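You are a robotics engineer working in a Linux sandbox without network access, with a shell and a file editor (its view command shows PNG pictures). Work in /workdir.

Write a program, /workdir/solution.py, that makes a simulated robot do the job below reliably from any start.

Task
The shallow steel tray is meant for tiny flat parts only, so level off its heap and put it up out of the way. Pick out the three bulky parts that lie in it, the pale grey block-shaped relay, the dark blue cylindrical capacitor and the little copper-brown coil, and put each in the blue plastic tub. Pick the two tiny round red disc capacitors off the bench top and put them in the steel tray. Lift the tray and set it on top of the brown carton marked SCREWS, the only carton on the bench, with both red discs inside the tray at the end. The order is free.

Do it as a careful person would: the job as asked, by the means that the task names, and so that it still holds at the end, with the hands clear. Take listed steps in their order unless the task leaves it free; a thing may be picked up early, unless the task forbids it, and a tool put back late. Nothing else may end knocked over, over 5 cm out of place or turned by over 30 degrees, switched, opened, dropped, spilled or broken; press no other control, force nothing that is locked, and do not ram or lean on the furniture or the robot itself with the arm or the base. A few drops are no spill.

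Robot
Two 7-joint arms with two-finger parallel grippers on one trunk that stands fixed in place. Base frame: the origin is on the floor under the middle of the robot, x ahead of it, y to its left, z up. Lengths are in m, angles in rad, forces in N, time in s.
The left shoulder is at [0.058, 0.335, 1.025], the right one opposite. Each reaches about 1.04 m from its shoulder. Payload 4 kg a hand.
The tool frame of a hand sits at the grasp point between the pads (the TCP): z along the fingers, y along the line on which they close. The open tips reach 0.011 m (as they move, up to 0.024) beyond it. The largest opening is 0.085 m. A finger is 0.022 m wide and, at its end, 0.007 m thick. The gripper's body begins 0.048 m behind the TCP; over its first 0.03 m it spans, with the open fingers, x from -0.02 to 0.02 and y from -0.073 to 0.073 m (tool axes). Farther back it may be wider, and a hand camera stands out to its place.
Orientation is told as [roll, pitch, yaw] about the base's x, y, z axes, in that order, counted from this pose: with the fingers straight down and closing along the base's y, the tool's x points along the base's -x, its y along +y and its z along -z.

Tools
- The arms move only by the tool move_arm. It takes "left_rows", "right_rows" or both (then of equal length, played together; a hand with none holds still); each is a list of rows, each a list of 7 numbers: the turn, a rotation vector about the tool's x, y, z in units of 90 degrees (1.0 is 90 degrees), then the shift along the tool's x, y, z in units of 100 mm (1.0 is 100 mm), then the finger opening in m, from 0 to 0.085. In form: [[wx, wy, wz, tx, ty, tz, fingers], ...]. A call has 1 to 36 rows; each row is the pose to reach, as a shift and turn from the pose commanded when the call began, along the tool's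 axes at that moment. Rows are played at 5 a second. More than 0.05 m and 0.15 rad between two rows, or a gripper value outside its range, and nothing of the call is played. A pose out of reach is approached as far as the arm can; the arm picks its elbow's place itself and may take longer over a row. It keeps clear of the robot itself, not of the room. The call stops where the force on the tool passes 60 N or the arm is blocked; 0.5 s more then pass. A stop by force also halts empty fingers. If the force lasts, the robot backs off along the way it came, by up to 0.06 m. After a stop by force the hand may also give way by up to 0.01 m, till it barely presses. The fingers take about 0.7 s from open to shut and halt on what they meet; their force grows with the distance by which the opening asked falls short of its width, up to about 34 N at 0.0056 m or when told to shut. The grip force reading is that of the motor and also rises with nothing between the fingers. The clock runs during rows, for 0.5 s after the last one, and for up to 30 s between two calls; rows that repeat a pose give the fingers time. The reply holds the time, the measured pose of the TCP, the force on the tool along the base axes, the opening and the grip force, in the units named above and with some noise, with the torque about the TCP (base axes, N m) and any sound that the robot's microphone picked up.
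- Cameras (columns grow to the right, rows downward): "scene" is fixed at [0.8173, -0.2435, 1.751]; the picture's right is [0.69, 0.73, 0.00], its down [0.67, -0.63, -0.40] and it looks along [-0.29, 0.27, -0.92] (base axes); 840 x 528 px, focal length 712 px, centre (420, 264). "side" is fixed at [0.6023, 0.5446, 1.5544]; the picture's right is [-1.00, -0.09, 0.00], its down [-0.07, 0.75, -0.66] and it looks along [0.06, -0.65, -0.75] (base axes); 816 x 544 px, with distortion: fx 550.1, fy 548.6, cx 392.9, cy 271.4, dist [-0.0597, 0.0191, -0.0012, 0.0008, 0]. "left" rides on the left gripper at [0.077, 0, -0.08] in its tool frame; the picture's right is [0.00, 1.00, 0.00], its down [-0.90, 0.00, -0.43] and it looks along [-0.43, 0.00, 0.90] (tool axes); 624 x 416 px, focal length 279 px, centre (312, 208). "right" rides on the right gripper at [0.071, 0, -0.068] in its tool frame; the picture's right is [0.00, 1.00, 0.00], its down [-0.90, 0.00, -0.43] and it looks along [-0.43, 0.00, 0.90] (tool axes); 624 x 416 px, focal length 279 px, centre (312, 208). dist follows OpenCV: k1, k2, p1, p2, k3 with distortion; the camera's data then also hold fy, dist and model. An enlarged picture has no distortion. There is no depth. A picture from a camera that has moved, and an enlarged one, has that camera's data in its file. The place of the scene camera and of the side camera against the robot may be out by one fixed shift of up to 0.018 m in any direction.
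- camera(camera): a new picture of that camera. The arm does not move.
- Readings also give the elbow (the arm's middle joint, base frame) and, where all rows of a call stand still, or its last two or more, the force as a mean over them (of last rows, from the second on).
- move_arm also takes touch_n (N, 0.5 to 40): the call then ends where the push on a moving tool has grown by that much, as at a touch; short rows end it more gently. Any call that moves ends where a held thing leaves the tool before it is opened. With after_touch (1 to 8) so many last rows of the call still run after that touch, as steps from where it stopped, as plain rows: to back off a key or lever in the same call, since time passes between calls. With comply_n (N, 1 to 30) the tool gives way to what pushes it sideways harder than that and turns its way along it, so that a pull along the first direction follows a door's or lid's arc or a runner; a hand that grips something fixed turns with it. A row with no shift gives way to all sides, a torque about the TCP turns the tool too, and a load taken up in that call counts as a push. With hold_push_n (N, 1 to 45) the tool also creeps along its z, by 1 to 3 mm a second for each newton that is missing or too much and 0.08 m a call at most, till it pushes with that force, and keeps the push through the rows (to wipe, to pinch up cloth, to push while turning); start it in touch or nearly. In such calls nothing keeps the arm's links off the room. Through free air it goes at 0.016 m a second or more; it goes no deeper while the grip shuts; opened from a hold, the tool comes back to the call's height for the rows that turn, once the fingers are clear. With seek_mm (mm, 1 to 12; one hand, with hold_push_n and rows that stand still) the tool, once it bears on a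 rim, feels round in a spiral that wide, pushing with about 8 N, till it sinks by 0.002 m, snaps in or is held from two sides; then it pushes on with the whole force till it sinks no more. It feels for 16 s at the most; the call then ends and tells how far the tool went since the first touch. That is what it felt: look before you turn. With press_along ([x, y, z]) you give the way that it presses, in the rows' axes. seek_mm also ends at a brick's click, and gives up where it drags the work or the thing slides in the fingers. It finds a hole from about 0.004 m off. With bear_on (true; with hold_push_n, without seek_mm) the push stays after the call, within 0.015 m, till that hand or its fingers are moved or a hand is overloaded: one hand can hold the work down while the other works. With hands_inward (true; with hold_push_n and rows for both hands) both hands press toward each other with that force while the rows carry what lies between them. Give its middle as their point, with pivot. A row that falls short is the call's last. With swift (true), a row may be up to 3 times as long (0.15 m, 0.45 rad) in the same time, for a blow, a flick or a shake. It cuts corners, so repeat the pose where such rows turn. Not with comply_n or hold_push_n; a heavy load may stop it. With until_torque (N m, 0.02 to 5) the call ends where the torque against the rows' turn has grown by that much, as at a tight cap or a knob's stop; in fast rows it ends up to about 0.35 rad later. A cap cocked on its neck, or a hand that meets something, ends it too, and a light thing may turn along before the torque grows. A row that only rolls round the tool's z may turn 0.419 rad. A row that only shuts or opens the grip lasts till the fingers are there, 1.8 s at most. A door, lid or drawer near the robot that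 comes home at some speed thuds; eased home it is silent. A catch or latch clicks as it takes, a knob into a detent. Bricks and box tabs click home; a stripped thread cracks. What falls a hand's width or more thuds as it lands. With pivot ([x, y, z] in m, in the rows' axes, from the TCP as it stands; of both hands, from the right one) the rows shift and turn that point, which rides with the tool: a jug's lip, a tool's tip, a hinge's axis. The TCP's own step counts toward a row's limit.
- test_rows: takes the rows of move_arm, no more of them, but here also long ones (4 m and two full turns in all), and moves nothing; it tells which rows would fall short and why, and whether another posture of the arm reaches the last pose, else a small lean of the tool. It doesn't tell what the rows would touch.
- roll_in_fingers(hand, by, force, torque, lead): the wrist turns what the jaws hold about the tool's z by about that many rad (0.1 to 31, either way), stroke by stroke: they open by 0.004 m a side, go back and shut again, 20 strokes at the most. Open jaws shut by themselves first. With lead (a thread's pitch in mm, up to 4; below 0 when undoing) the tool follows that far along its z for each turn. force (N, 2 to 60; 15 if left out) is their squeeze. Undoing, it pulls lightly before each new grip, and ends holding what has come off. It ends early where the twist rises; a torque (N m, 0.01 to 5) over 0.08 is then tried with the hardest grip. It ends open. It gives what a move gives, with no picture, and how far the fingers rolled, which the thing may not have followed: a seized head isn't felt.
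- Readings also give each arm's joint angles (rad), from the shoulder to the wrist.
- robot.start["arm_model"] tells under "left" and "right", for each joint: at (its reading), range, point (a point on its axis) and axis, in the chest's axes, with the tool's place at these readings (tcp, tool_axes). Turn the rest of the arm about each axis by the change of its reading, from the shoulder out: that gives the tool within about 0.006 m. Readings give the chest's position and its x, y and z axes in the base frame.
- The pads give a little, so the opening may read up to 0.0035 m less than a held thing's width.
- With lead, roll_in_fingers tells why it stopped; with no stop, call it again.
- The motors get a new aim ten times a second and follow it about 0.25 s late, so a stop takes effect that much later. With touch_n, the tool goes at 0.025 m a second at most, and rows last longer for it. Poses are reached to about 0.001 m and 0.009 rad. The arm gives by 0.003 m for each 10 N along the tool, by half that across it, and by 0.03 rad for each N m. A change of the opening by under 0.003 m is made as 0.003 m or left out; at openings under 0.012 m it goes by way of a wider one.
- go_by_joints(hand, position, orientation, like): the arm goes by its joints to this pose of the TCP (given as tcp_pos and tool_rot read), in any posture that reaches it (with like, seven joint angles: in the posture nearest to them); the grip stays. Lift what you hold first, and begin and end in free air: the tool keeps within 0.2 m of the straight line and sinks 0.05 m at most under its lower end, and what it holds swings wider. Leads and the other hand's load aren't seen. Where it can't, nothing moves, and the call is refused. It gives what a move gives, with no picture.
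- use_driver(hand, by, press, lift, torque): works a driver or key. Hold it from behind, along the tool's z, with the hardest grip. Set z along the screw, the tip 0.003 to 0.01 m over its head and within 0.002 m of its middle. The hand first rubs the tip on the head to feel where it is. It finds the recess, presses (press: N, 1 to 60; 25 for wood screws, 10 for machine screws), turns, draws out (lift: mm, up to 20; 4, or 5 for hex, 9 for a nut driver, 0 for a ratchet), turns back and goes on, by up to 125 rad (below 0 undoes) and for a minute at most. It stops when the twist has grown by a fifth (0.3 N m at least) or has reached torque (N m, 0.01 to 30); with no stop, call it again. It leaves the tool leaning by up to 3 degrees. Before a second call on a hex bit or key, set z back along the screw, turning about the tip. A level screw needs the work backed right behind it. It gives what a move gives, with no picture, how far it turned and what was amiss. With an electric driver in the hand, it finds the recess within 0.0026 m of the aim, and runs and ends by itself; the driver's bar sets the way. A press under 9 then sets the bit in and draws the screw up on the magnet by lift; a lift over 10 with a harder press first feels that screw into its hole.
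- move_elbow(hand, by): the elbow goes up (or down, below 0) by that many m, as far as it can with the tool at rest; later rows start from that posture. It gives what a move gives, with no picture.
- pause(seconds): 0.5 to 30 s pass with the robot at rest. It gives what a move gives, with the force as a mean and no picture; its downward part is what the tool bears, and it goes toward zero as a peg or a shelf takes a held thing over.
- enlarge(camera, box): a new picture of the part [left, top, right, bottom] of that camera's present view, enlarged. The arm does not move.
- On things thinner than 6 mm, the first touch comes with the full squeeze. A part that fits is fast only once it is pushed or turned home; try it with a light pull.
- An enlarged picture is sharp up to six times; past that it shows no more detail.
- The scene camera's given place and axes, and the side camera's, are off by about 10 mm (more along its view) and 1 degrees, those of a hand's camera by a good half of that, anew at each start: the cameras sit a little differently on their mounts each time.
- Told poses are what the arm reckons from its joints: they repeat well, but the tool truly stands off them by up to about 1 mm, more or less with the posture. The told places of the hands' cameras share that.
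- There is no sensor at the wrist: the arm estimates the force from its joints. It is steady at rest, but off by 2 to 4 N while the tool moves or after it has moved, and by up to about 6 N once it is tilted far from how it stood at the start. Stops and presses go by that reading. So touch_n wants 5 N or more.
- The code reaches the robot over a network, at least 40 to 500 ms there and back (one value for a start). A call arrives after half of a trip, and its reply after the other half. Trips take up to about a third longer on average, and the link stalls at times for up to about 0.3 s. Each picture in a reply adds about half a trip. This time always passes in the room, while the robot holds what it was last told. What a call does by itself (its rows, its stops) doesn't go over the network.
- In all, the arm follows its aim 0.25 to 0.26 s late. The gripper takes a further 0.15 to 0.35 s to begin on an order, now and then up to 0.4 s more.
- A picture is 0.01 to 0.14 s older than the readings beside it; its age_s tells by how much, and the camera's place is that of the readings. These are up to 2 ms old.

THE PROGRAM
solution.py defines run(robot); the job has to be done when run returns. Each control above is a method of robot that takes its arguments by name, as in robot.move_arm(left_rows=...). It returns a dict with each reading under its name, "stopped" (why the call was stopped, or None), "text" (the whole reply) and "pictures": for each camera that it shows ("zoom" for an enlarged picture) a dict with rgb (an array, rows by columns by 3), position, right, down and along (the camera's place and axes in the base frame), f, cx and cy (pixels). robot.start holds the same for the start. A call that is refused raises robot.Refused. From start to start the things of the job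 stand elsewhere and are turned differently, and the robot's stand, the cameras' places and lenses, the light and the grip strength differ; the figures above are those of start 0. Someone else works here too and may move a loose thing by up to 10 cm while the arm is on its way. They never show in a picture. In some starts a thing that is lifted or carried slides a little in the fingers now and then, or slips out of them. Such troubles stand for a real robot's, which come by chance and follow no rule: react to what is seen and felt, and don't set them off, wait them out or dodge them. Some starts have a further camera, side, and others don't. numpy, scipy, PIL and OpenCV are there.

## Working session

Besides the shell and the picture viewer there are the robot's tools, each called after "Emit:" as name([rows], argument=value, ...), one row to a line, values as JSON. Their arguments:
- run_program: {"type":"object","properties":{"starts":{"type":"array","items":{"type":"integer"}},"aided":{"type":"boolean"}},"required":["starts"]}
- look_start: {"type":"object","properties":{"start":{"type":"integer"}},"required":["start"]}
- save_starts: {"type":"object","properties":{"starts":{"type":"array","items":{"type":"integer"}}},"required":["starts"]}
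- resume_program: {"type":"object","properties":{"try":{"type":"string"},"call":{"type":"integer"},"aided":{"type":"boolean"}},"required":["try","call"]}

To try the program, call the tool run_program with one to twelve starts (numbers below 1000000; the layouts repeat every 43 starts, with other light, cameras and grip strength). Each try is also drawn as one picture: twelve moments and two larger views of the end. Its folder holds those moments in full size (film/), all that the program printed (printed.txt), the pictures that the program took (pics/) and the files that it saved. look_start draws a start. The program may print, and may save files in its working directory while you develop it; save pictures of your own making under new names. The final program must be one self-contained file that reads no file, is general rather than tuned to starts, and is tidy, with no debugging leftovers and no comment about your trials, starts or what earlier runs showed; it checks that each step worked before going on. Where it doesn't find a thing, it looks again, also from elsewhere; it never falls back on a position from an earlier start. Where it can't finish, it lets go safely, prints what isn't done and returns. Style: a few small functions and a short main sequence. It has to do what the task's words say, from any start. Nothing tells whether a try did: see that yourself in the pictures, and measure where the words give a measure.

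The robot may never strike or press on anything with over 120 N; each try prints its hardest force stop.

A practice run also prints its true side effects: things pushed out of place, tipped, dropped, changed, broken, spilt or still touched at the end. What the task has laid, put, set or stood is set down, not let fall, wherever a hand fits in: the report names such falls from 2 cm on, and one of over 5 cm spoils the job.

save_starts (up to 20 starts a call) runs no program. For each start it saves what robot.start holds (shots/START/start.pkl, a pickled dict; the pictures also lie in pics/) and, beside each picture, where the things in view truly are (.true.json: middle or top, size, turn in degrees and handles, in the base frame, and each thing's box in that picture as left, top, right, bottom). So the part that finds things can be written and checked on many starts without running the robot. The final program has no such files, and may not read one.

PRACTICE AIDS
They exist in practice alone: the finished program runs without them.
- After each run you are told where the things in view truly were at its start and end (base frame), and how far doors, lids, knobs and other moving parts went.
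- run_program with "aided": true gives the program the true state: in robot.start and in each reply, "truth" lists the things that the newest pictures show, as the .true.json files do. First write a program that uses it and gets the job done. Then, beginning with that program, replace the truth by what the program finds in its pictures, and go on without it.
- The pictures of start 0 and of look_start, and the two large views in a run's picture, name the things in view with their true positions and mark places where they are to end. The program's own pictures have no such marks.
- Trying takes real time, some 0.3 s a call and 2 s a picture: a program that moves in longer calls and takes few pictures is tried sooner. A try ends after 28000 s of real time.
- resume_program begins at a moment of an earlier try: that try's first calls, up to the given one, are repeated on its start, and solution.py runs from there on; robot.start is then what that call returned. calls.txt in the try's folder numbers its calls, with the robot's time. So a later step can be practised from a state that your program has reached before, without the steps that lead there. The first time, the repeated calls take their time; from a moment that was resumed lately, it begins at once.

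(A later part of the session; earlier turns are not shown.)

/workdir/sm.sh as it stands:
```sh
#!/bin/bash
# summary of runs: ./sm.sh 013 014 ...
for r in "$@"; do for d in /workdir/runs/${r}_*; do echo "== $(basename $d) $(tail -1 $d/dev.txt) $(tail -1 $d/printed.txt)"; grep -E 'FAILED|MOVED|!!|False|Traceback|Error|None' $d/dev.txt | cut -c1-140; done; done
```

Emit:
run_program(starts=[20,3,30,36,15,26,27,10], aided=true)

```text
start 20: the program ran to its end; ended at 572 s after 361 calls; force stops 0; side effects: none; picture: runs/018_start20/film.png
truly, at the start (base frame, m): relay middle [0.77, 0.04, 0.775], turned 180.0 degrees; blue parts tub middle [0.65, -0.075, 0.78], turned 180.0 degrees; capacitor middle [0.692, 0.044, 0.771], turned -90.0 degrees; choke coil middle [0.734, 0.038, 0.77], turned 180.0 degrees; disc capacitor middle [0.78, 0.278, 0.764], turned 91.0 degrees; parts tray middle [0.73, 0.04, 0.77], turned 175.0 degrees; disc capacitor middle [0.88, 0.379, 0.762], turned -11.0 degrees; spares box middle [0.623, -0.238, 0.805], turned -173.0 degrees; mains switch middle [0.528, -0.234, 0.637], turned to 10.0 degrees (shut -10.0, open 10.0); iron rest middle [0.615, 0.17, 0.782], turned -92.0 degrees; far socket switch middle [0.573, 0.395, 0.798], turned to -10.0 degrees (shut -10.0, open 10.0); black plug adapter middle [0.564, 0.451, 0.812], turned -120.0 degrees; heat sink middle [0.624, 0.334, 0.775], turned -130.0 degrees; middle socket switch middle [0.596, 0.433, 0.798], turned to -10.0 degrees (shut -10.0, open 10.0); extension board middle [0.579, 0.442, 0.778], turned -120.0 degrees; orange iron plug middle [0.59, 0.484, 0.808], turned -120.0 degrees
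truly, at the end (base frame, m): relay middle [0.676, -0.068, 0.775], turned -111.0 degrees; blue parts tub middle [0.651, -0.074, 0.78], turned -180.0 degrees; capacitor middle [0.635, -0.078, 0.771], turned 82.0 degrees; choke coil middle [0.615, -0.076, 0.77], turned 172.0 degrees; disc capacitor middle [0.623, -0.239, 0.856], turned 166.0 degrees; parts tray middle [0.624, -0.239, 0.86], turned -173.0 degrees; disc capacitor middle [0.599, -0.246, 0.856], turned -14.0 degrees; spares box middle [0.623, -0.238, 0.805], turned -173.0 degrees; black plug adapter middle [0.564, 0.451, 0.812], turned -120.0 degrees; orange iron plug middle [0.59, 0.484, 0.808], turned -120.0 degrees; far socket switch middle [0.573, 0.395, 0.798], turned to -10.0 degrees (shut -10.0, open 10.0); middle socket switch middle [0.596, 0.433, 0.798], turned to -10.0 degrees (shut -10.0, open 10.0); extension board middle [0.579, 0.442, 0.778], turned -120.0 degrees; near socket switch middle [0.617, 0.469, 0.798], turned to -10.0 degrees (shut -10.0, open 10.0); soldering iron middle [0.621, 0.399, 0.773], turned -123.0 degrees; heat sink middle [0.624, 0.334, 0.775], turned -130.0 degrees
truly, parts that move: mains switch turns from -10 (shut) to 10 (open) degrees: 10 at the start, 10 to 10 on the way, 10 at the end; far socket switch turns from -10 (shut) to 10 (open) degrees: -10 at the start, -10 to -10 on the way, -10 at the end; middle socket switch turns from -10 (shut) to 10 (open) degrees: -10 at the start, -10 to -10 on the way, -10 at the end; near socket switch turns from -10 (shut) to 10 (open) degrees: -10 at the start, -10 to -10 on the way, -10 at the end; sprung battery contact slides from 0 (shut) to 4 (open) mm: -0 at the start, -0 to -0 on the way, -0 at the end; black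 test button slides from 0 (shut) to 1 (open) mm: -0 at the start, -0 to -0 on the way, -0 at the end; tester switch turns from -10 (shut) to 10 (open) degrees: -10 at the start, -10 to -10 on the way, -10 at the end; red slider slides from 0 (shut) to 12 (open) mm: -0 at the start, -0 to -0 on the way, -0 at the end
All done.

start 3: the program ran to its end; ended at 544 s after 293 calls; force stops 0; side effects: none; picture: runs/018_start3/film.png
truly, at the start (base frame, m): relay middle [0.72, -0.01, 0.775], turned 180.0 degrees; blue parts tub middle [0.708, -0.122, 0.78], turned -176.0 degrees; capacitor middle [0.642, -0.006, 0.771], turned -90.0 degrees; choke coil middle [0.684, -0.012, 0.77], turned 180.0 degrees; disc capacitor middle [0.67, 0.409, 0.763], turned -139.0 degrees; parts tray middle [0.68, -0.01, 0.77], turned 175.0 degrees; disc capacitor middle [0.714, 0.32, 0.762], turned -70.0 degrees; spares box middle [0.701, -0.262, 0.805], turned -87.0 degrees; far socket switch middle [0.523, 0.345, 0.798], turned to -10.0 degrees (shut -10.0, open 10.0); black plug adapter middle [0.514, 0.401, 0.812], turned -120.0 degrees; middle socket switch middle [0.546, 0.383, 0.798], turned to -10.0 degrees (shut -10.0, open 10.0); heat sink middle [0.574, 0.284, 0.775], turned -130.0 degrees; orange iron plug middle [0.54, 0.434, 0.808], turned -120.0 degrees; extension board middle [0.529, 0.392, 0.778], turned -120.0 degrees; near socket switch middle [0.567, 0.419, 0.798], turned to -10.0 degrees (shut -10.0, open 10.0); soldering iron middle [0.571, 0.349, 0.773], turned -123.0 degrees
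truly, at the end (base frame, m): relay middle [0.733, -0.113, 0.775], turned -105.0 degrees; blue parts tub middle [0.709, -0.122, 0.78], turned -176.0 degrees; capacitor middle [0.706, -0.131, 0.771], turned -123.0 degrees; choke coil middle [0.683, -0.128, 0.77], turned 135.0 degrees; disc capacitor middle [0.735, -0.264, 0.856], turned -111.0 degrees; parts tray middle [0.706, -0.262, 0.86], turned -177.0 degrees; disc capacitor middle [0.708, -0.263, 0.856], turned -20.0 degrees; spares box middle [0.701, -0.262, 0.805], turned -87.0 degrees; black plug adapter middle [0.514, 0.401, 0.812], turned -120.0 degrees; orange iron plug middle [0.54, 0.434, 0.808], turned -120.0 degrees; middle socket switch middle [0.546, 0.383, 0.798], turned to -10.0 degrees (shut -10.0, open 10.0); far socket switch middle [0.523, 0.345, 0.798], turned to -10.0 degrees (shut -10.0, open 10.0); near socket switch middle [0.567, 0.419, 0.798], turned to -10.0 degrees (shut -10.0, open 10.0); extension board middle [0.529, 0.392, 0.778], turned -120.0 degrees; soldering iron middle [0.571, 0.349, 0.773], turned -123.0 degrees; silver capacitor middle [0.629, 0.388, 0.767], turned -150.0 degrees
truly, parts that move: far socket switch turns from -10 (shut) to 10 (open) degrees: -10 at the start, -10 to -10 on the way, -10 at the end; middle socket switch turns from -10 (shut) to 10 (open) degrees: -10 at the start, -10 to -10 on the way, -10 at the end; near socket switch turns from -10 (shut) to 10 (open) degrees: -10 at the start, -10 to -10 on the way, -10 at the end; sprung battery contact slides from 0 (shut) to 4 (open) mm: -0 at the start, -0 to -0 on the way, -0 at the end; black test button slides from 0 (shut) to 1 (open) mm: -0 at the start, -0 to -0 on the way, -0 at the end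; tester switch turns from -10 (shut) to 10 (open) degrees: -10 at the start, -10 to -10 on the way, -10 at the end; red slider slides from 0 (shut) to 12 (open) mm: -0 at the start, -0 to -0 on the way, -0 at the end
All done.

start 30: the program ran to its end; ended at 390 s after 230 calls; force stops 0; side effects: none; picture: runs/018_start30/film.png
truly, at the start (base frame, m): relay middle [0.72, 0.04, 0.775], turned 180.0 degrees; blue parts tub middle [0.6, -0.075, 0.78], turned 180.0 degrees; capacitor middle [0.642, 0.044, 0.771], turned -90.0 degrees; choke coil middle [0.684, 0.038, 0.77], turned 180.0 degrees; disc capacitor middle [0.63, 0.131, 0.762], turned 34.0 degrees; parts tray middle [0.68, 0.04, 0.77], turned 175.0 degrees; disc capacitor middle [0.704, 0.343, 0.762], turned 93.0 degrees; spares box middle [0.779, -0.129, 0.805], turned -4.0 degrees; far socket switch middle [0.523, 0.395, 0.798], turned to -10.0 degrees (shut -10.0, open 10.0); black plug adapter middle [0.514, 0.451, 0.812], turned -120.0 degrees; middle socket switch middle [0.546, 0.433, 0.798], turned to -10.0 degrees (shut -10.0, open 10.0); heat sink middle [0.574, 0.334, 0.775], turned -130.0 degrees; orange iron plug middle [0.54, 0.484, 0.808], turned -120.0 degrees; extension board middle [0.529, 0.442, 0.778], turned -120.0 degrees; iron rest middle [0.565, 0.17, 0.782], turned -92.0 degrees; near socket switch middle [0.567, 0.469, 0.798], turned to -10.0 degrees (shut -10.0, open 10.0)
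truly, at the end (base frame, m): relay middle [0.628, -0.067, 0.775], turned -109.0 degrees; blue parts tub middle [0.603, -0.074, 0.78], turned 180.0 degrees; capacitor middle [0.593, -0.076, 0.771], turned -179.0 degrees; choke coil middle [0.561, -0.071, 0.77], turned 175.0 degrees; disc capacitor middle [0.758, -0.138, 0.856], turned -9.0 degrees; parts tray middle [0.781, -0.129, 0.86], turned -164.0 degrees; disc capacitor middle [0.779, -0.125, 0.856], turned 86.0 degrees; spares box middle [0.779, -0.129, 0.805], turned -4.0 degrees; black plug adapter middle [0.514, 0.451, 0.812], turned -120.0 degrees; orange iron plug middle [0.54, 0.484, 0.808], turned -120.0 degrees; far socket switch middle [0.523, 0.395, 0.798], turned to -10.0 degrees (shut -10.0, open 10.0); middle socket switch middle [0.546, 0.433, 0.798], turned to -10.0 degrees (shut -10.0, open 10.0); near socket switch middle [0.567, 0.469, 0.798], turned to -10.0 degrees (shut -10.0, open 10.0); extension board middle [0.529, 0.442, 0.778], turned -120.0 degrees; soldering iron middle [0.571, 0.399, 0.773], turned -123.0 degrees; heat sink middle [0.574, 0.334, 0.775], turned -130.0 degrees
truly, parts that move: far socket switch turns from -10 (shut) to 10 (open) degrees: -10 at the start, -10 to -10 on the way, -10 at the end; middle socket switch turns from -10 (shut) to 10 (open) degrees: -10 at the start, -10 to -10 on the way, -10 at the end; near socket switch turns from -10 (shut) to 10 (open) degrees: -10 at the start, -10 to -10 on the way, -10 at the end; sprung battery contact slides from 0 (shut) to 4 (open) mm: -0 at the start, -0 to -0 on the way, -0 at the end; black test button slides from 0 (shut) to 1 (open) mm: -0 at the start, -0 to -0 on the way, -0 at the end; mains switch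 turns from -10 (shut) to 10 (open) degrees: 10 at the start, 10 to 10 on the way, 10 at the end; tester switch turns from -10 (shut) to 10 (open) degrees: -10 at the start, -10 to -10 on the way, -10 at the end; red slider slides from 0 (shut) to 12 (open) mm: -0 at the start, -0 to -0 on the way, -0 at the end
All done.

start 36: the program ran to its end; ended at 373 s after 233 calls; force stops 0; side effects: none; picture: runs/018_start36/film.png
truly, at the start (base frame, m): relay middle [0.77, -0.01, 0.775], turned 180.0 degrees; blue parts tub middle [0.84, -0.187, 0.78], turned -109.0 degrees; capacitor middle [0.692, -0.006, 0.771], turned -90.0 degrees; choke coil middle [0.734, -0.012, 0.77], turned 180.0 degrees; disc capacitor middle [0.845, 0.106, 0.762], turned -33.0 degrees; parts tray middle [0.73, -0.01, 0.77], turned 175.0 degrees; disc capacitor middle [0.832, 0.294, 0.762], turned 117.0 degrees; spares box middle [0.662, -0.296, 0.805], turned 101.0 degrees; iron rest middle [0.615, 0.12, 0.782], turned -92.0 degrees; far socket switch middle [0.573, 0.345, 0.798], turned to -10.0 degrees (shut -10.0, open 10.0); heat sink middle [0.624, 0.284, 0.775], turned -130.0 degrees; black plug adapter middle [0.564, 0.401, 0.812], turned -120.0 degrees; middle socket switch middle [0.596, 0.383, 0.798], turned to -10.0 degrees (shut -10.0, open 10.0); AV line tester middle [0.73, 0.15, 0.777], turned -176.0 degrees; extension board middle [0.579, 0.392, 0.778], turned -120.0 degrees; tester switch middle [0.765, 0.162, 0.795], turned to -10.0 degrees (shut -10.0, open 10.0)
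truly, at the end (base frame, m): relay middle [0.857, -0.168, 0.775], turned -179.0 degrees; blue parts tub middle [0.843, -0.189, 0.78], turned -109.0 degrees; capacitor middle [0.849, -0.213, 0.771], turned 161.0 degrees; choke coil middle [0.825, -0.22, 0.77], turned 169.0 degrees; disc capacitor middle [0.698, -0.297, 0.856], turned -20.0 degrees; parts tray middle [0.664, -0.296, 0.86], turned -179.0 degrees; disc capacitor middle [0.663, -0.294, 0.856], turned 160.0 degrees; spares box middle [0.662, -0.296, 0.805], turned 101.0 degrees; black plug adapter middle [0.564, 0.401, 0.812], turned -120.0 degrees; orange iron plug middle [0.59, 0.434, 0.808], turned -120.0 degrees; far socket switch middle [0.573, 0.345, 0.798], turned to -10.0 degrees (shut -10.0, open 10.0); middle socket switch middle [0.596, 0.383, 0.798], turned to -10.0 degrees (shut -10.0, open 10.0); extension board middle [0.579, 0.392, 0.778], turned -120.0 degrees; near socket switch middle [0.617, 0.419, 0.798], turned to -10.0 degrees (shut -10.0, open 10.0); soldering iron middle [0.621, 0.349, 0.773], turned -123.0 degrees; silver capacitor middle [0.679, 0.388, 0.767], turned -150.0 degrees
truly, parts that move: far socket switch turns from -10 (shut) to 10 (open) degrees: -10 at the start, -10 to -10 on the way, -10 at the end; middle socket switch turns from -10 (shut) to 10 (open) degrees: -10 at the start, -10 to -10 on the way, -10 at the end; tester switch turns from -10 (shut) to 10 (open) degrees: -10 at the start, -10 to -10 on the way, -10 at the end; near socket switch turns from -10 (shut) to 10 (open) degrees: -10 at the start, -10 to -10 on the way, -10 at the end; sprung battery contact slides from 0 (shut) to 4 (open) mm: -0 at the start, -0 to -0 on the way, -0 at the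 end; black test button slides from 0 (shut) to 1 (open) mm: -0 at the start, -0 to -0 on the way, -0 at the end; mains switch turns from -10 (shut) to 10 (open) degrees: 10 at the start, 10 to 10 on the way, 10 at the end; red slider slides from 0 (shut) to 12 (open) mm: -0 at the start, -0 to -0 on the way, -0 at the end
All done.

start 15: the program ran to its end; ended at 402 s after 233 calls; force stops 0; side effects: none; picture: runs/018_start15/film.png
truly, at the start (base frame, m): relay middle [0.77, -0.01, 0.775], turned 180.0 degrees; blue parts tub middle [0.84, -0.175, 0.78], turned -150.0 degrees; capacitor middle [0.692, -0.006, 0.771], turned -90.0 degrees; choke coil middle [0.734, -0.012, 0.77], turned 180.0 degrees; disc capacitor middle [0.738, 0.278, 0.762], turned -53.0 degrees; parts tray middle [0.73, -0.01, 0.77], turned 175.0 degrees; disc capacitor middle [0.793, 0.08, 0.762], turned 63.0 degrees; spares box middle [0.64, -0.201, 0.805], turned 12.0 degrees; far socket switch middle [0.573, 0.345, 0.798], turned to -10.0 degrees (shut -10.0, open 10.0); iron rest middle [0.615, 0.12, 0.782], turned -92.0 degrees; black plug adapter middle [0.564, 0.401, 0.812], turned -120.0 degrees; heat sink middle [0.624, 0.284, 0.775], turned -130.0 degrees; middle socket switch middle [0.596, 0.383, 0.798], turned to -10.0 degrees (shut -10.0, open 10.0); extension board middle [0.579, 0.392, 0.778], turned -120.0 degrees; orange iron plug middle [0.59, 0.434, 0.808], turned -120.0 degrees; near socket switch middle [0.617, 0.419, 0.798], turned to -10.0 degrees (shut -10.0, open 10.0)
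truly, at the end (base frame, m): relay middle [0.865, -0.169, 0.775], turned 143.0 degrees; blue parts tub middle [0.839, -0.177, 0.78], turned -151.0 degrees; capacitor middle [0.836, -0.182, 0.771], turned 172.0 degrees; choke coil middle [0.81, -0.195, 0.77], turned -154.0 degrees; disc capacitor middle [0.616, -0.21, 0.856], turned -10.0 degrees; parts tray middle [0.642, -0.202, 0.86], turned -168.0 degrees; disc capacitor middle [0.643, -0.196, 0.856], turned 86.0 degrees; spares box middle [0.64, -0.201, 0.805], turned 12.0 degrees; black plug adapter middle [0.564, 0.401, 0.812], turned -120.0 degrees; orange iron plug middle [0.59, 0.434, 0.808], turned -120.0 degrees; far socket switch middle [0.573, 0.345, 0.798], turned to -10.0 degrees (shut -10.0, open 10.0); middle socket switch middle [0.596, 0.383, 0.798], turned to -10.0 degrees (shut -10.0, open 10.0); extension board middle [0.579, 0.392, 0.778], turned -120.0 degrees; near socket switch middle [0.617, 0.419, 0.798], turned to -10.0 degrees (shut -10.0, open 10.0); soldering iron middle [0.621, 0.349, 0.773], turned -123.0 degrees; silver capacitor middle [0.679, 0.388, 0.767], turned -150.0 degrees
truly, parts that move: far socket switch turns from -10 (shut) to 10 (open) degrees: -10 at the start, -10 to -10 on the way, -10 at the end; middle socket switch turns from -10 (shut) to 10 (open) degrees: -10 at the start, -10 to -10 on the way, -10 at the end; near socket switch turns from -10 (shut) to 10 (open) degrees: -10 at the start, -10 to -10 on the way, -10 at the end; sprung battery contact slides from 0 (shut) to 4 (open) mm: -0 at the start, -0 to -0 on the way, -0 at the end; tester switch turns from -10 (shut) to 10 (open) degrees: -10 at the start, -10 to -10 on the way, -10 at the end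; black test button slides from 0 (shut) to 1 (open) mm: -0 at the start, -0 to -0 on the way, -0 at the end; mains switch turns from -10 (shut) to 10 (open) degrees: 10 at the start, 10 to 10 on the way, 10 at the end; red slider slides from 0 (shut) to 12 (open) mm: -0 at the start, -0 to -0 on the way, -0 at the end
All done.

start 26: the program ran to its end; ended at 533 s after 312 calls; force stops 0; side effects: none; picture: runs/018_start26/film.png
truly, at the start (base frame, m): relay middle [0.77, -0.01, 0.775], turned 180.0 degrees; blue parts tub middle [0.605, -0.19, 0.78], turned -62.0 degrees; capacitor middle [0.692, -0.006, 0.771], turned -90.0 degrees; choke coil middle [0.734, -0.012, 0.77], turned 180.0 degrees; disc capacitor middle [0.844, 0.323, 0.762], turned 143.0 degrees; parts tray middle [0.73, -0.01, 0.77], turned 175.0 degrees; disc capacitor middle [0.76, 0.226, 0.763], turned -144.0 degrees; spares box middle [0.863, -0.276, 0.805], turned -159.0 degrees; iron rest middle [0.615, 0.12, 0.782], turned -92.0 degrees; far socket switch middle [0.573, 0.345, 0.798], turned to -10.0 degrees (shut -10.0, open 10.0); heat sink middle [0.624, 0.284, 0.775], turned -130.0 degrees; black plug adapter middle [0.564, 0.401, 0.812], turned -120.0 degrees; middle socket switch middle [0.596, 0.383, 0.798], turned to -10.0 degrees (shut -10.0, open 10.0); extension board middle [0.579, 0.392, 0.778], turned -120.0 degrees; AV line tester middle [0.73, 0.15, 0.777], turned -176.0 degrees; orange iron plug middle [0.59, 0.434, 0.808], turned -120.0 degrees
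truly, at the end (base frame, m): relay middle [0.62, -0.212, 0.775], turned -161.0 degrees; blue parts tub middle [0.606, -0.191, 0.78], turned -62.0 degrees; capacitor middle [0.602, -0.182, 0.771], turned 116.0 degrees; choke coil middle [0.583, -0.15, 0.77], turned -61.0 degrees; disc capacitor middle [0.857, -0.263, 0.856], turned 130.0 degrees; parts tray middle [0.864, -0.275, 0.86], turned -179.0 degrees; disc capacitor middle [0.862, -0.291, 0.856], turned -175.0 degrees; spares box middle [0.863, -0.276, 0.805], turned -159.0 degrees; black plug adapter middle [0.564, 0.401, 0.812], turned -120.0 degrees; orange iron plug middle [0.59, 0.434, 0.808], turned -120.0 degrees; far socket switch middle [0.573, 0.345, 0.798], turned to -10.0 degrees (shut -10.0, open 10.0); middle socket switch middle [0.596, 0.383, 0.798], turned to -10.0 degrees (shut -10.0, open 10.0); extension board middle [0.579, 0.392, 0.778], turned -120.0 degrees; near socket switch middle [0.617, 0.419, 0.798], turned to -10.0 degrees (shut -10.0, open 10.0); soldering iron middle [0.621, 0.349, 0.773], turned -123.0 degrees; silver capacitor middle [0.679, 0.388, 0.767], turned -150.0 degrees
truly, parts that move: far socket switch turns from -10 (shut) to 10 (open) degrees: -10 at the start, -10 to -10 on the way, -10 at the end; middle socket switch turns from -10 (shut) to 10 (open) degrees: -10 at the start, -10 to -10 on the way, -10 at the end; near socket switch turns from -10 (shut) to 10 (open) degrees: -10 at the start, -10 to -10 on the way, -10 at the end; sprung battery contact slides from 0 (shut) to 4 (open) mm: -0 at the start, -0 to -0 on the way, -0 at the end; tester switch turns from -10 (shut) to 10 (open) degrees: -10 at the start, -10 to -10 on the way, -10 at the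 end; black test button slides from 0 (shut) to 1 (open) mm: -0 at the start, -0 to -0 on the way, -0 at the end; mains switch turns from -10 (shut) to 10 (open) degrees: 10 at the start, 10 to 10 on the way, 10 at the end; red slider slides from 0 (shut) to 12 (open) mm: -0 at the start, -0 to -0 on the way, -0 at the end
All done.

start 27: the program ran to its end; ended at 631 s after 408 calls; force stops 0; side effects: none; picture: runs/018_start27/film.png
truly, at the start (base frame, m): relay middle [0.72, -0.06, 0.775], turned 180.0 degrees; blue parts tub middle [0.6, -0.175, 0.78], turned 180.0 degrees; capacitor middle [0.642, -0.056, 0.771], turned -90.0 degrees; choke coil middle [0.684, -0.062, 0.77], turned 180.0 degrees; disc capacitor middle [0.784, 0.368, 0.762], turned 91.0 degrees; parts tray middle [0.68, -0.06, 0.77], turned 175.0 degrees; disc capacitor middle [0.684, 0.181, 0.763], turned -20.0 degrees; spares box middle [0.63, -0.339, 0.805], turned -57.0 degrees; far socket switch middle [0.523, 0.295, 0.798], turned to -10.0 degrees (shut -10.0, open 10.0); black plug adapter middle [0.514, 0.351, 0.812], turned -120.0 degrees; middle socket switch middle [0.545, 0.333, 0.798], turned to -10.0 degrees (shut -10.0, open 10.0); heat sink middle [0.574, 0.234, 0.775], turned -130.0 degrees; orange iron plug middle [0.54, 0.384, 0.808], turned -120.0 degrees; iron rest middle [0.565, 0.07, 0.782], turned -92.0 degrees; extension board middle [0.529, 0.342, 0.778], turned -120.0 degrees; near socket switch middle [0.567, 0.369, 0.798], turned to -10.0 degrees (shut -10.0, open 10.0)
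truly, at the end (base frame, m): relay middle [0.628, -0.161, 0.775], turned -88.0 degrees; blue parts tub middle [0.602, -0.174, 0.78], turned 180.0 degrees; capacitor middle [0.594, -0.172, 0.771], turned -177.0 degrees; choke coil middle [0.564, -0.177, 0.77], turned -179.0 degrees; disc capacitor middle [0.641, -0.341, 0.856], turned -14.0 degrees; parts tray middle [0.632, -0.34, 0.86], turned -178.0 degrees; disc capacitor middle [0.684, -0.301, 0.856], turned 180.0 degrees; spares box middle [0.63, -0.339, 0.805], turned -57.0 degrees; black plug adapter middle [0.514, 0.351, 0.812], turned -120.0 degrees; orange iron plug middle [0.54, 0.384, 0.808], turned -120.0 degrees; near socket switch middle [0.567, 0.369, 0.798], turned to -10.0 degrees (shut -10.0, open 10.0); middle socket switch middle [0.545, 0.333, 0.798], turned to -10.0 degrees (shut -10.0, open 10.0); extension board middle [0.529, 0.342, 0.778], turned -120.0 degrees; far socket switch middle [0.523, 0.295, 0.798], turned to -10.0 degrees (shut -10.0, open 10.0); soldering iron middle [0.571, 0.299, 0.773], turned -123.0 degrees; insulated spade terminal middle [0.629, 0.361, 0.763], turned -110.0 degrees
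truly, parts that move: far socket switch turns from -10 (shut) to 10 (open) degrees: -10 at the start, -10 to -10 on the way, -10 at the end; middle socket switch turns from -10 (shut) to 10 (open) degrees: -10 at the start, -10 to -10 on the way, -10 at the end; near socket switch turns from -10 (shut) to 10 (open) degrees: -10 at the start, -10 to -10 on the way, -10 at the end; sprung battery contact slides from 0 (shut) to 4 (open) mm: -0 at the start, -0 to -0 on the way, -0 at the end; black test button slides from 0 (shut) to 1 (open) mm: -0 at the start, -0 to -0 on the way, -0 at the end; tester switch turns from -10 (shut) to 10 (open) degrees: -10 at the start, -10 to -10 on the way, -10 at the end; mains switch turns from -10 (shut) to 10 (open) degrees: 10 at the start, 10 to 10 on the way, 10 at the end; red slider slides from 0 (shut) to 12 (open) mm: -0 at the start, -0 to -0 on the way, -0 at the end
All done.

start 10: the program ran to its end; ended at 488 s after 283 calls; force stops 0; side effects: none; picture: runs/018_start10/film.png
truly, at the start (base frame, m): relay middle [0.72, -0.01, 0.775], turned 180.0 degrees; blue parts tub middle [0.781, -0.15, 0.78], turned 123.0 degrees; capacitor middle [0.642, -0.006, 0.771], turned -90.0 degrees; choke coil middle [0.684, -0.012, 0.77], turned 180.0 degrees; disc capacitor middle [0.837, 0.324, 0.762], turned -102.0 degrees; parts tray middle [0.68, -0.01, 0.77], turned 175.0 degrees; disc capacitor middle [0.74, 0.293, 0.762], turned -147.0 degrees; spares box middle [0.594, -0.201, 0.805], turned -16.0 degrees; far socket switch middle [0.523, 0.345, 0.798], turned to -10.0 degrees (shut -10.0, open 10.0); black plug adapter middle [0.514, 0.401, 0.812], turned -120.0 degrees; middle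 socket switch middle [0.546, 0.383, 0.798], turned to -10.0 degrees (shut -10.0, open 10.0); heat sink middle [0.574, 0.284, 0.775], turned -130.0 degrees; orange iron plug middle [0.54, 0.434, 0.808], turned -120.0 degrees; extension board middle [0.529, 0.392, 0.778], turned -120.0 degrees; near socket switch middle [0.567, 0.419, 0.798], turned to -10.0 degrees (shut -10.0, open 10.0); iron rest middle [0.565, 0.12, 0.782], turned -92.0 degrees
truly, at the end (base frame, m): relay middle [0.803, -0.172, 0.775], turned -153.0 degrees; blue parts tub middle [0.782, -0.151, 0.78], turned 123.0 degrees; capacitor middle [0.778, -0.148, 0.771], turned 138.0 degrees; choke coil middle [0.767, -0.121, 0.77], turned 121.0 degrees; disc capacitor middle [0.622, -0.197, 0.856], turned -97.0 degrees; parts tray middle [0.595, -0.201, 0.86], turned -165.0 degrees; disc capacitor middle [0.594, -0.201, 0.856], turned 174.0 degrees; spares box middle [0.594, -0.201, 0.805], turned -16.0 degrees; black plug adapter middle [0.514, 0.401, 0.812], turned -120.0 degrees; orange iron plug middle [0.54, 0.434, 0.808], turned -120.0 degrees; middle socket switch middle [0.546, 0.383, 0.798], turned to -10.0 degrees (shut -10.0, open 10.0); far socket switch middle [0.523, 0.345, 0.798], turned to -10.0 degrees (shut -10.0, open 10.0); near socket switch middle [0.567, 0.419, 0.798], turned to -10.0 degrees (shut -10.0, open 10.0); extension board middle [0.529, 0.392, 0.778], turned -120.0 degrees; soldering iron middle [0.571, 0.349, 0.773], turned -123.0 degrees; silver capacitor middle [0.629, 0.388, 0.767], turned -150.0 degrees
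truly, parts that move: far socket switch turns from -10 (shut) to 10 (open) degrees: -10 at the start, -10 to -10 on the way, -10 at the end; middle socket switch turns from -10 (shut) to 10 (open) degrees: -10 at the start, -10 to -10 on the way, -10 at the end; near socket switch turns from -10 (shut) to 10 (open) degrees: -10 at the start, -10 to -10 on the way, -10 at the end; sprung battery contact slides from 0 (shut) to 4 (open) mm: -0 at the start, -0 to -0 on the way, -0 at the end; black test button slides from 0 (shut) to 1 (open) mm: -0 at the start, -0 to -0 on the way, -0 at the end; tester switch turns from -10 (shut) to 10 (open) degrees: -10 at the start, -10 to -10 on the way, -10 at the end; red slider slides from 0 (shut) to 12 (open) mm: -0 at the start, -0 to -0 on the way, -0 at the end
All done.
```

```bash
cd /workdir && ./sm.sh 018 2>&1 | head -100; ls runs | tail -30; wc -l src/*
```

```text
== 018_start10 real 427 pics 92 All done.
      !! 192 ['stopped in row 4 (left hand): the held thing left the tool; the commanded pose is now the measured one']
      !! LOST disc 192 (0.841 0.324 0.797) h-8 l18 r0 0.0104
[194 345s] pick disc FAILED cpu 0.6
      !! 211 ['stopped in row 4 (left hand): the held thing left the tool; the commanded pose is now the measured one']
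      !! LOST disc 211 (0.835 0.322 0.797) h-6 l30 r0 0.0097
[213 373s] pick disc FAILED cpu 0.7
== 018_start15 real 351 pics 78 All done.
== 018_start20 real 504 pics 106 All done.
[151 256s] pick disc FAILED cpu 0.7
[169 281s] pick disc FAILED cpu 0.7
[187 307s] pick disc FAILED cpu 0.8
[205 332s] pick disc FAILED cpu 0.7
[223 356s] pick disc FAILED cpu 0.7
[241 384s] pick disc FAILED cpu 0.7
      !! 289 ['stopped in row 4 (left hand): the held thing left the tool; the commanded pose is now the measured one']
      !! LOST disc 289 (0.867 0.378 0.796) h7 l42 r0 0.0056
[291 464s] pick disc FAILED cpu 0.6
== 018_start26 real 480 pics 106 All done.
      !! 213 ['heard: thud', 'stopped in row 15 (right hand): the held thing left the tool; the commanded pose is now the measured one']
      !! LOST tray 213 (0.765 -0.114 0.926) h-2 l25 r0 0.0
== 018_start27 real 574 pics 139 All done.
      !! 151 ['stopped in row 6 (left hand): the held thing left the tool; the commanded pose is now the measured one']
      !! LOST disc 151 (0.669 0.137 0.848) h-13 l37 r0 0.0053
      !! 194 ['stopped in row 6 (left hand): the held thing left the tool; the commanded pose is now the measured one']
      !! LOST disc 194 (0.707 0.087 0.849) h3 l11 r-1 0.0043
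      !! 265 ['stopped in row 3 (left hand): the held thing left the tool; the commanded pose is now the measured one']
      !! LOST disc 265 (0.711 0.194 0.794) h69 l17 r-0 0.0101
[267 408s] pick disc FAILED cpu 0.6
[285 437s] pick disc FAILED cpu 0.6
      !! 306 ['heard: thud', 'stopped in row 1 (left hand): the held thing left the tool; the commanded pose is now the measured one']
      !! LOST disc 306 (0.653 -0.043 0.841) h-35 l30 r-0 0.012
      !! 363 ['stopped in row 5 (right hand): the held thing left the tool; the commanded pose is now the measured one']
      !! LOST tray 363 (0.672 -0.104 0.883) h-5 l18 r0 0.0
== 018_start3 real 473 pics 98 All done.
      !! 202 ['stopped in row 3 (left hand): the held thing left the tool; the commanded pose is now the measured one']
[204 384s] pick disc FAILED cpu 0.7
      !! 221 ['stopped in row 4 (left hand): the held thing left the tool; the commanded pose is now the measured one']
      !! LOST disc 221 (0.672 0.400 0.798) h3 l23 r-0 0.0116
[223 415s] pick disc FAILED cpu 0.8
== 018_start30 real 350 pics 77 All done.
      !! LOST disc 184 (0.657 0.040 0.792) h-25 l17 r-0 0.0064
== 018_start36 real 333 pics 78 All done.
008_start14
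009_start14
010_start12
010_start20
010_start26
010_start3
010_start30
010_start33
010_start5
010_start8
011_start0
012_start0
013_start1
013_start11
013_start12
013_start20
013_start3
013_start30
014_start3
015_start3
016_start20
017_start3
018_start10
018_start15
018_start20
018_start26
018_start27
018_start3
018_start30
018_start36
  156 src/a_geom.py
  240 src/b_vision.py
  182 src/c_arm.py
  160 src/d_plan.py
  220 src/e_job.py
   82 src/z_dev.py
 1040 total
```

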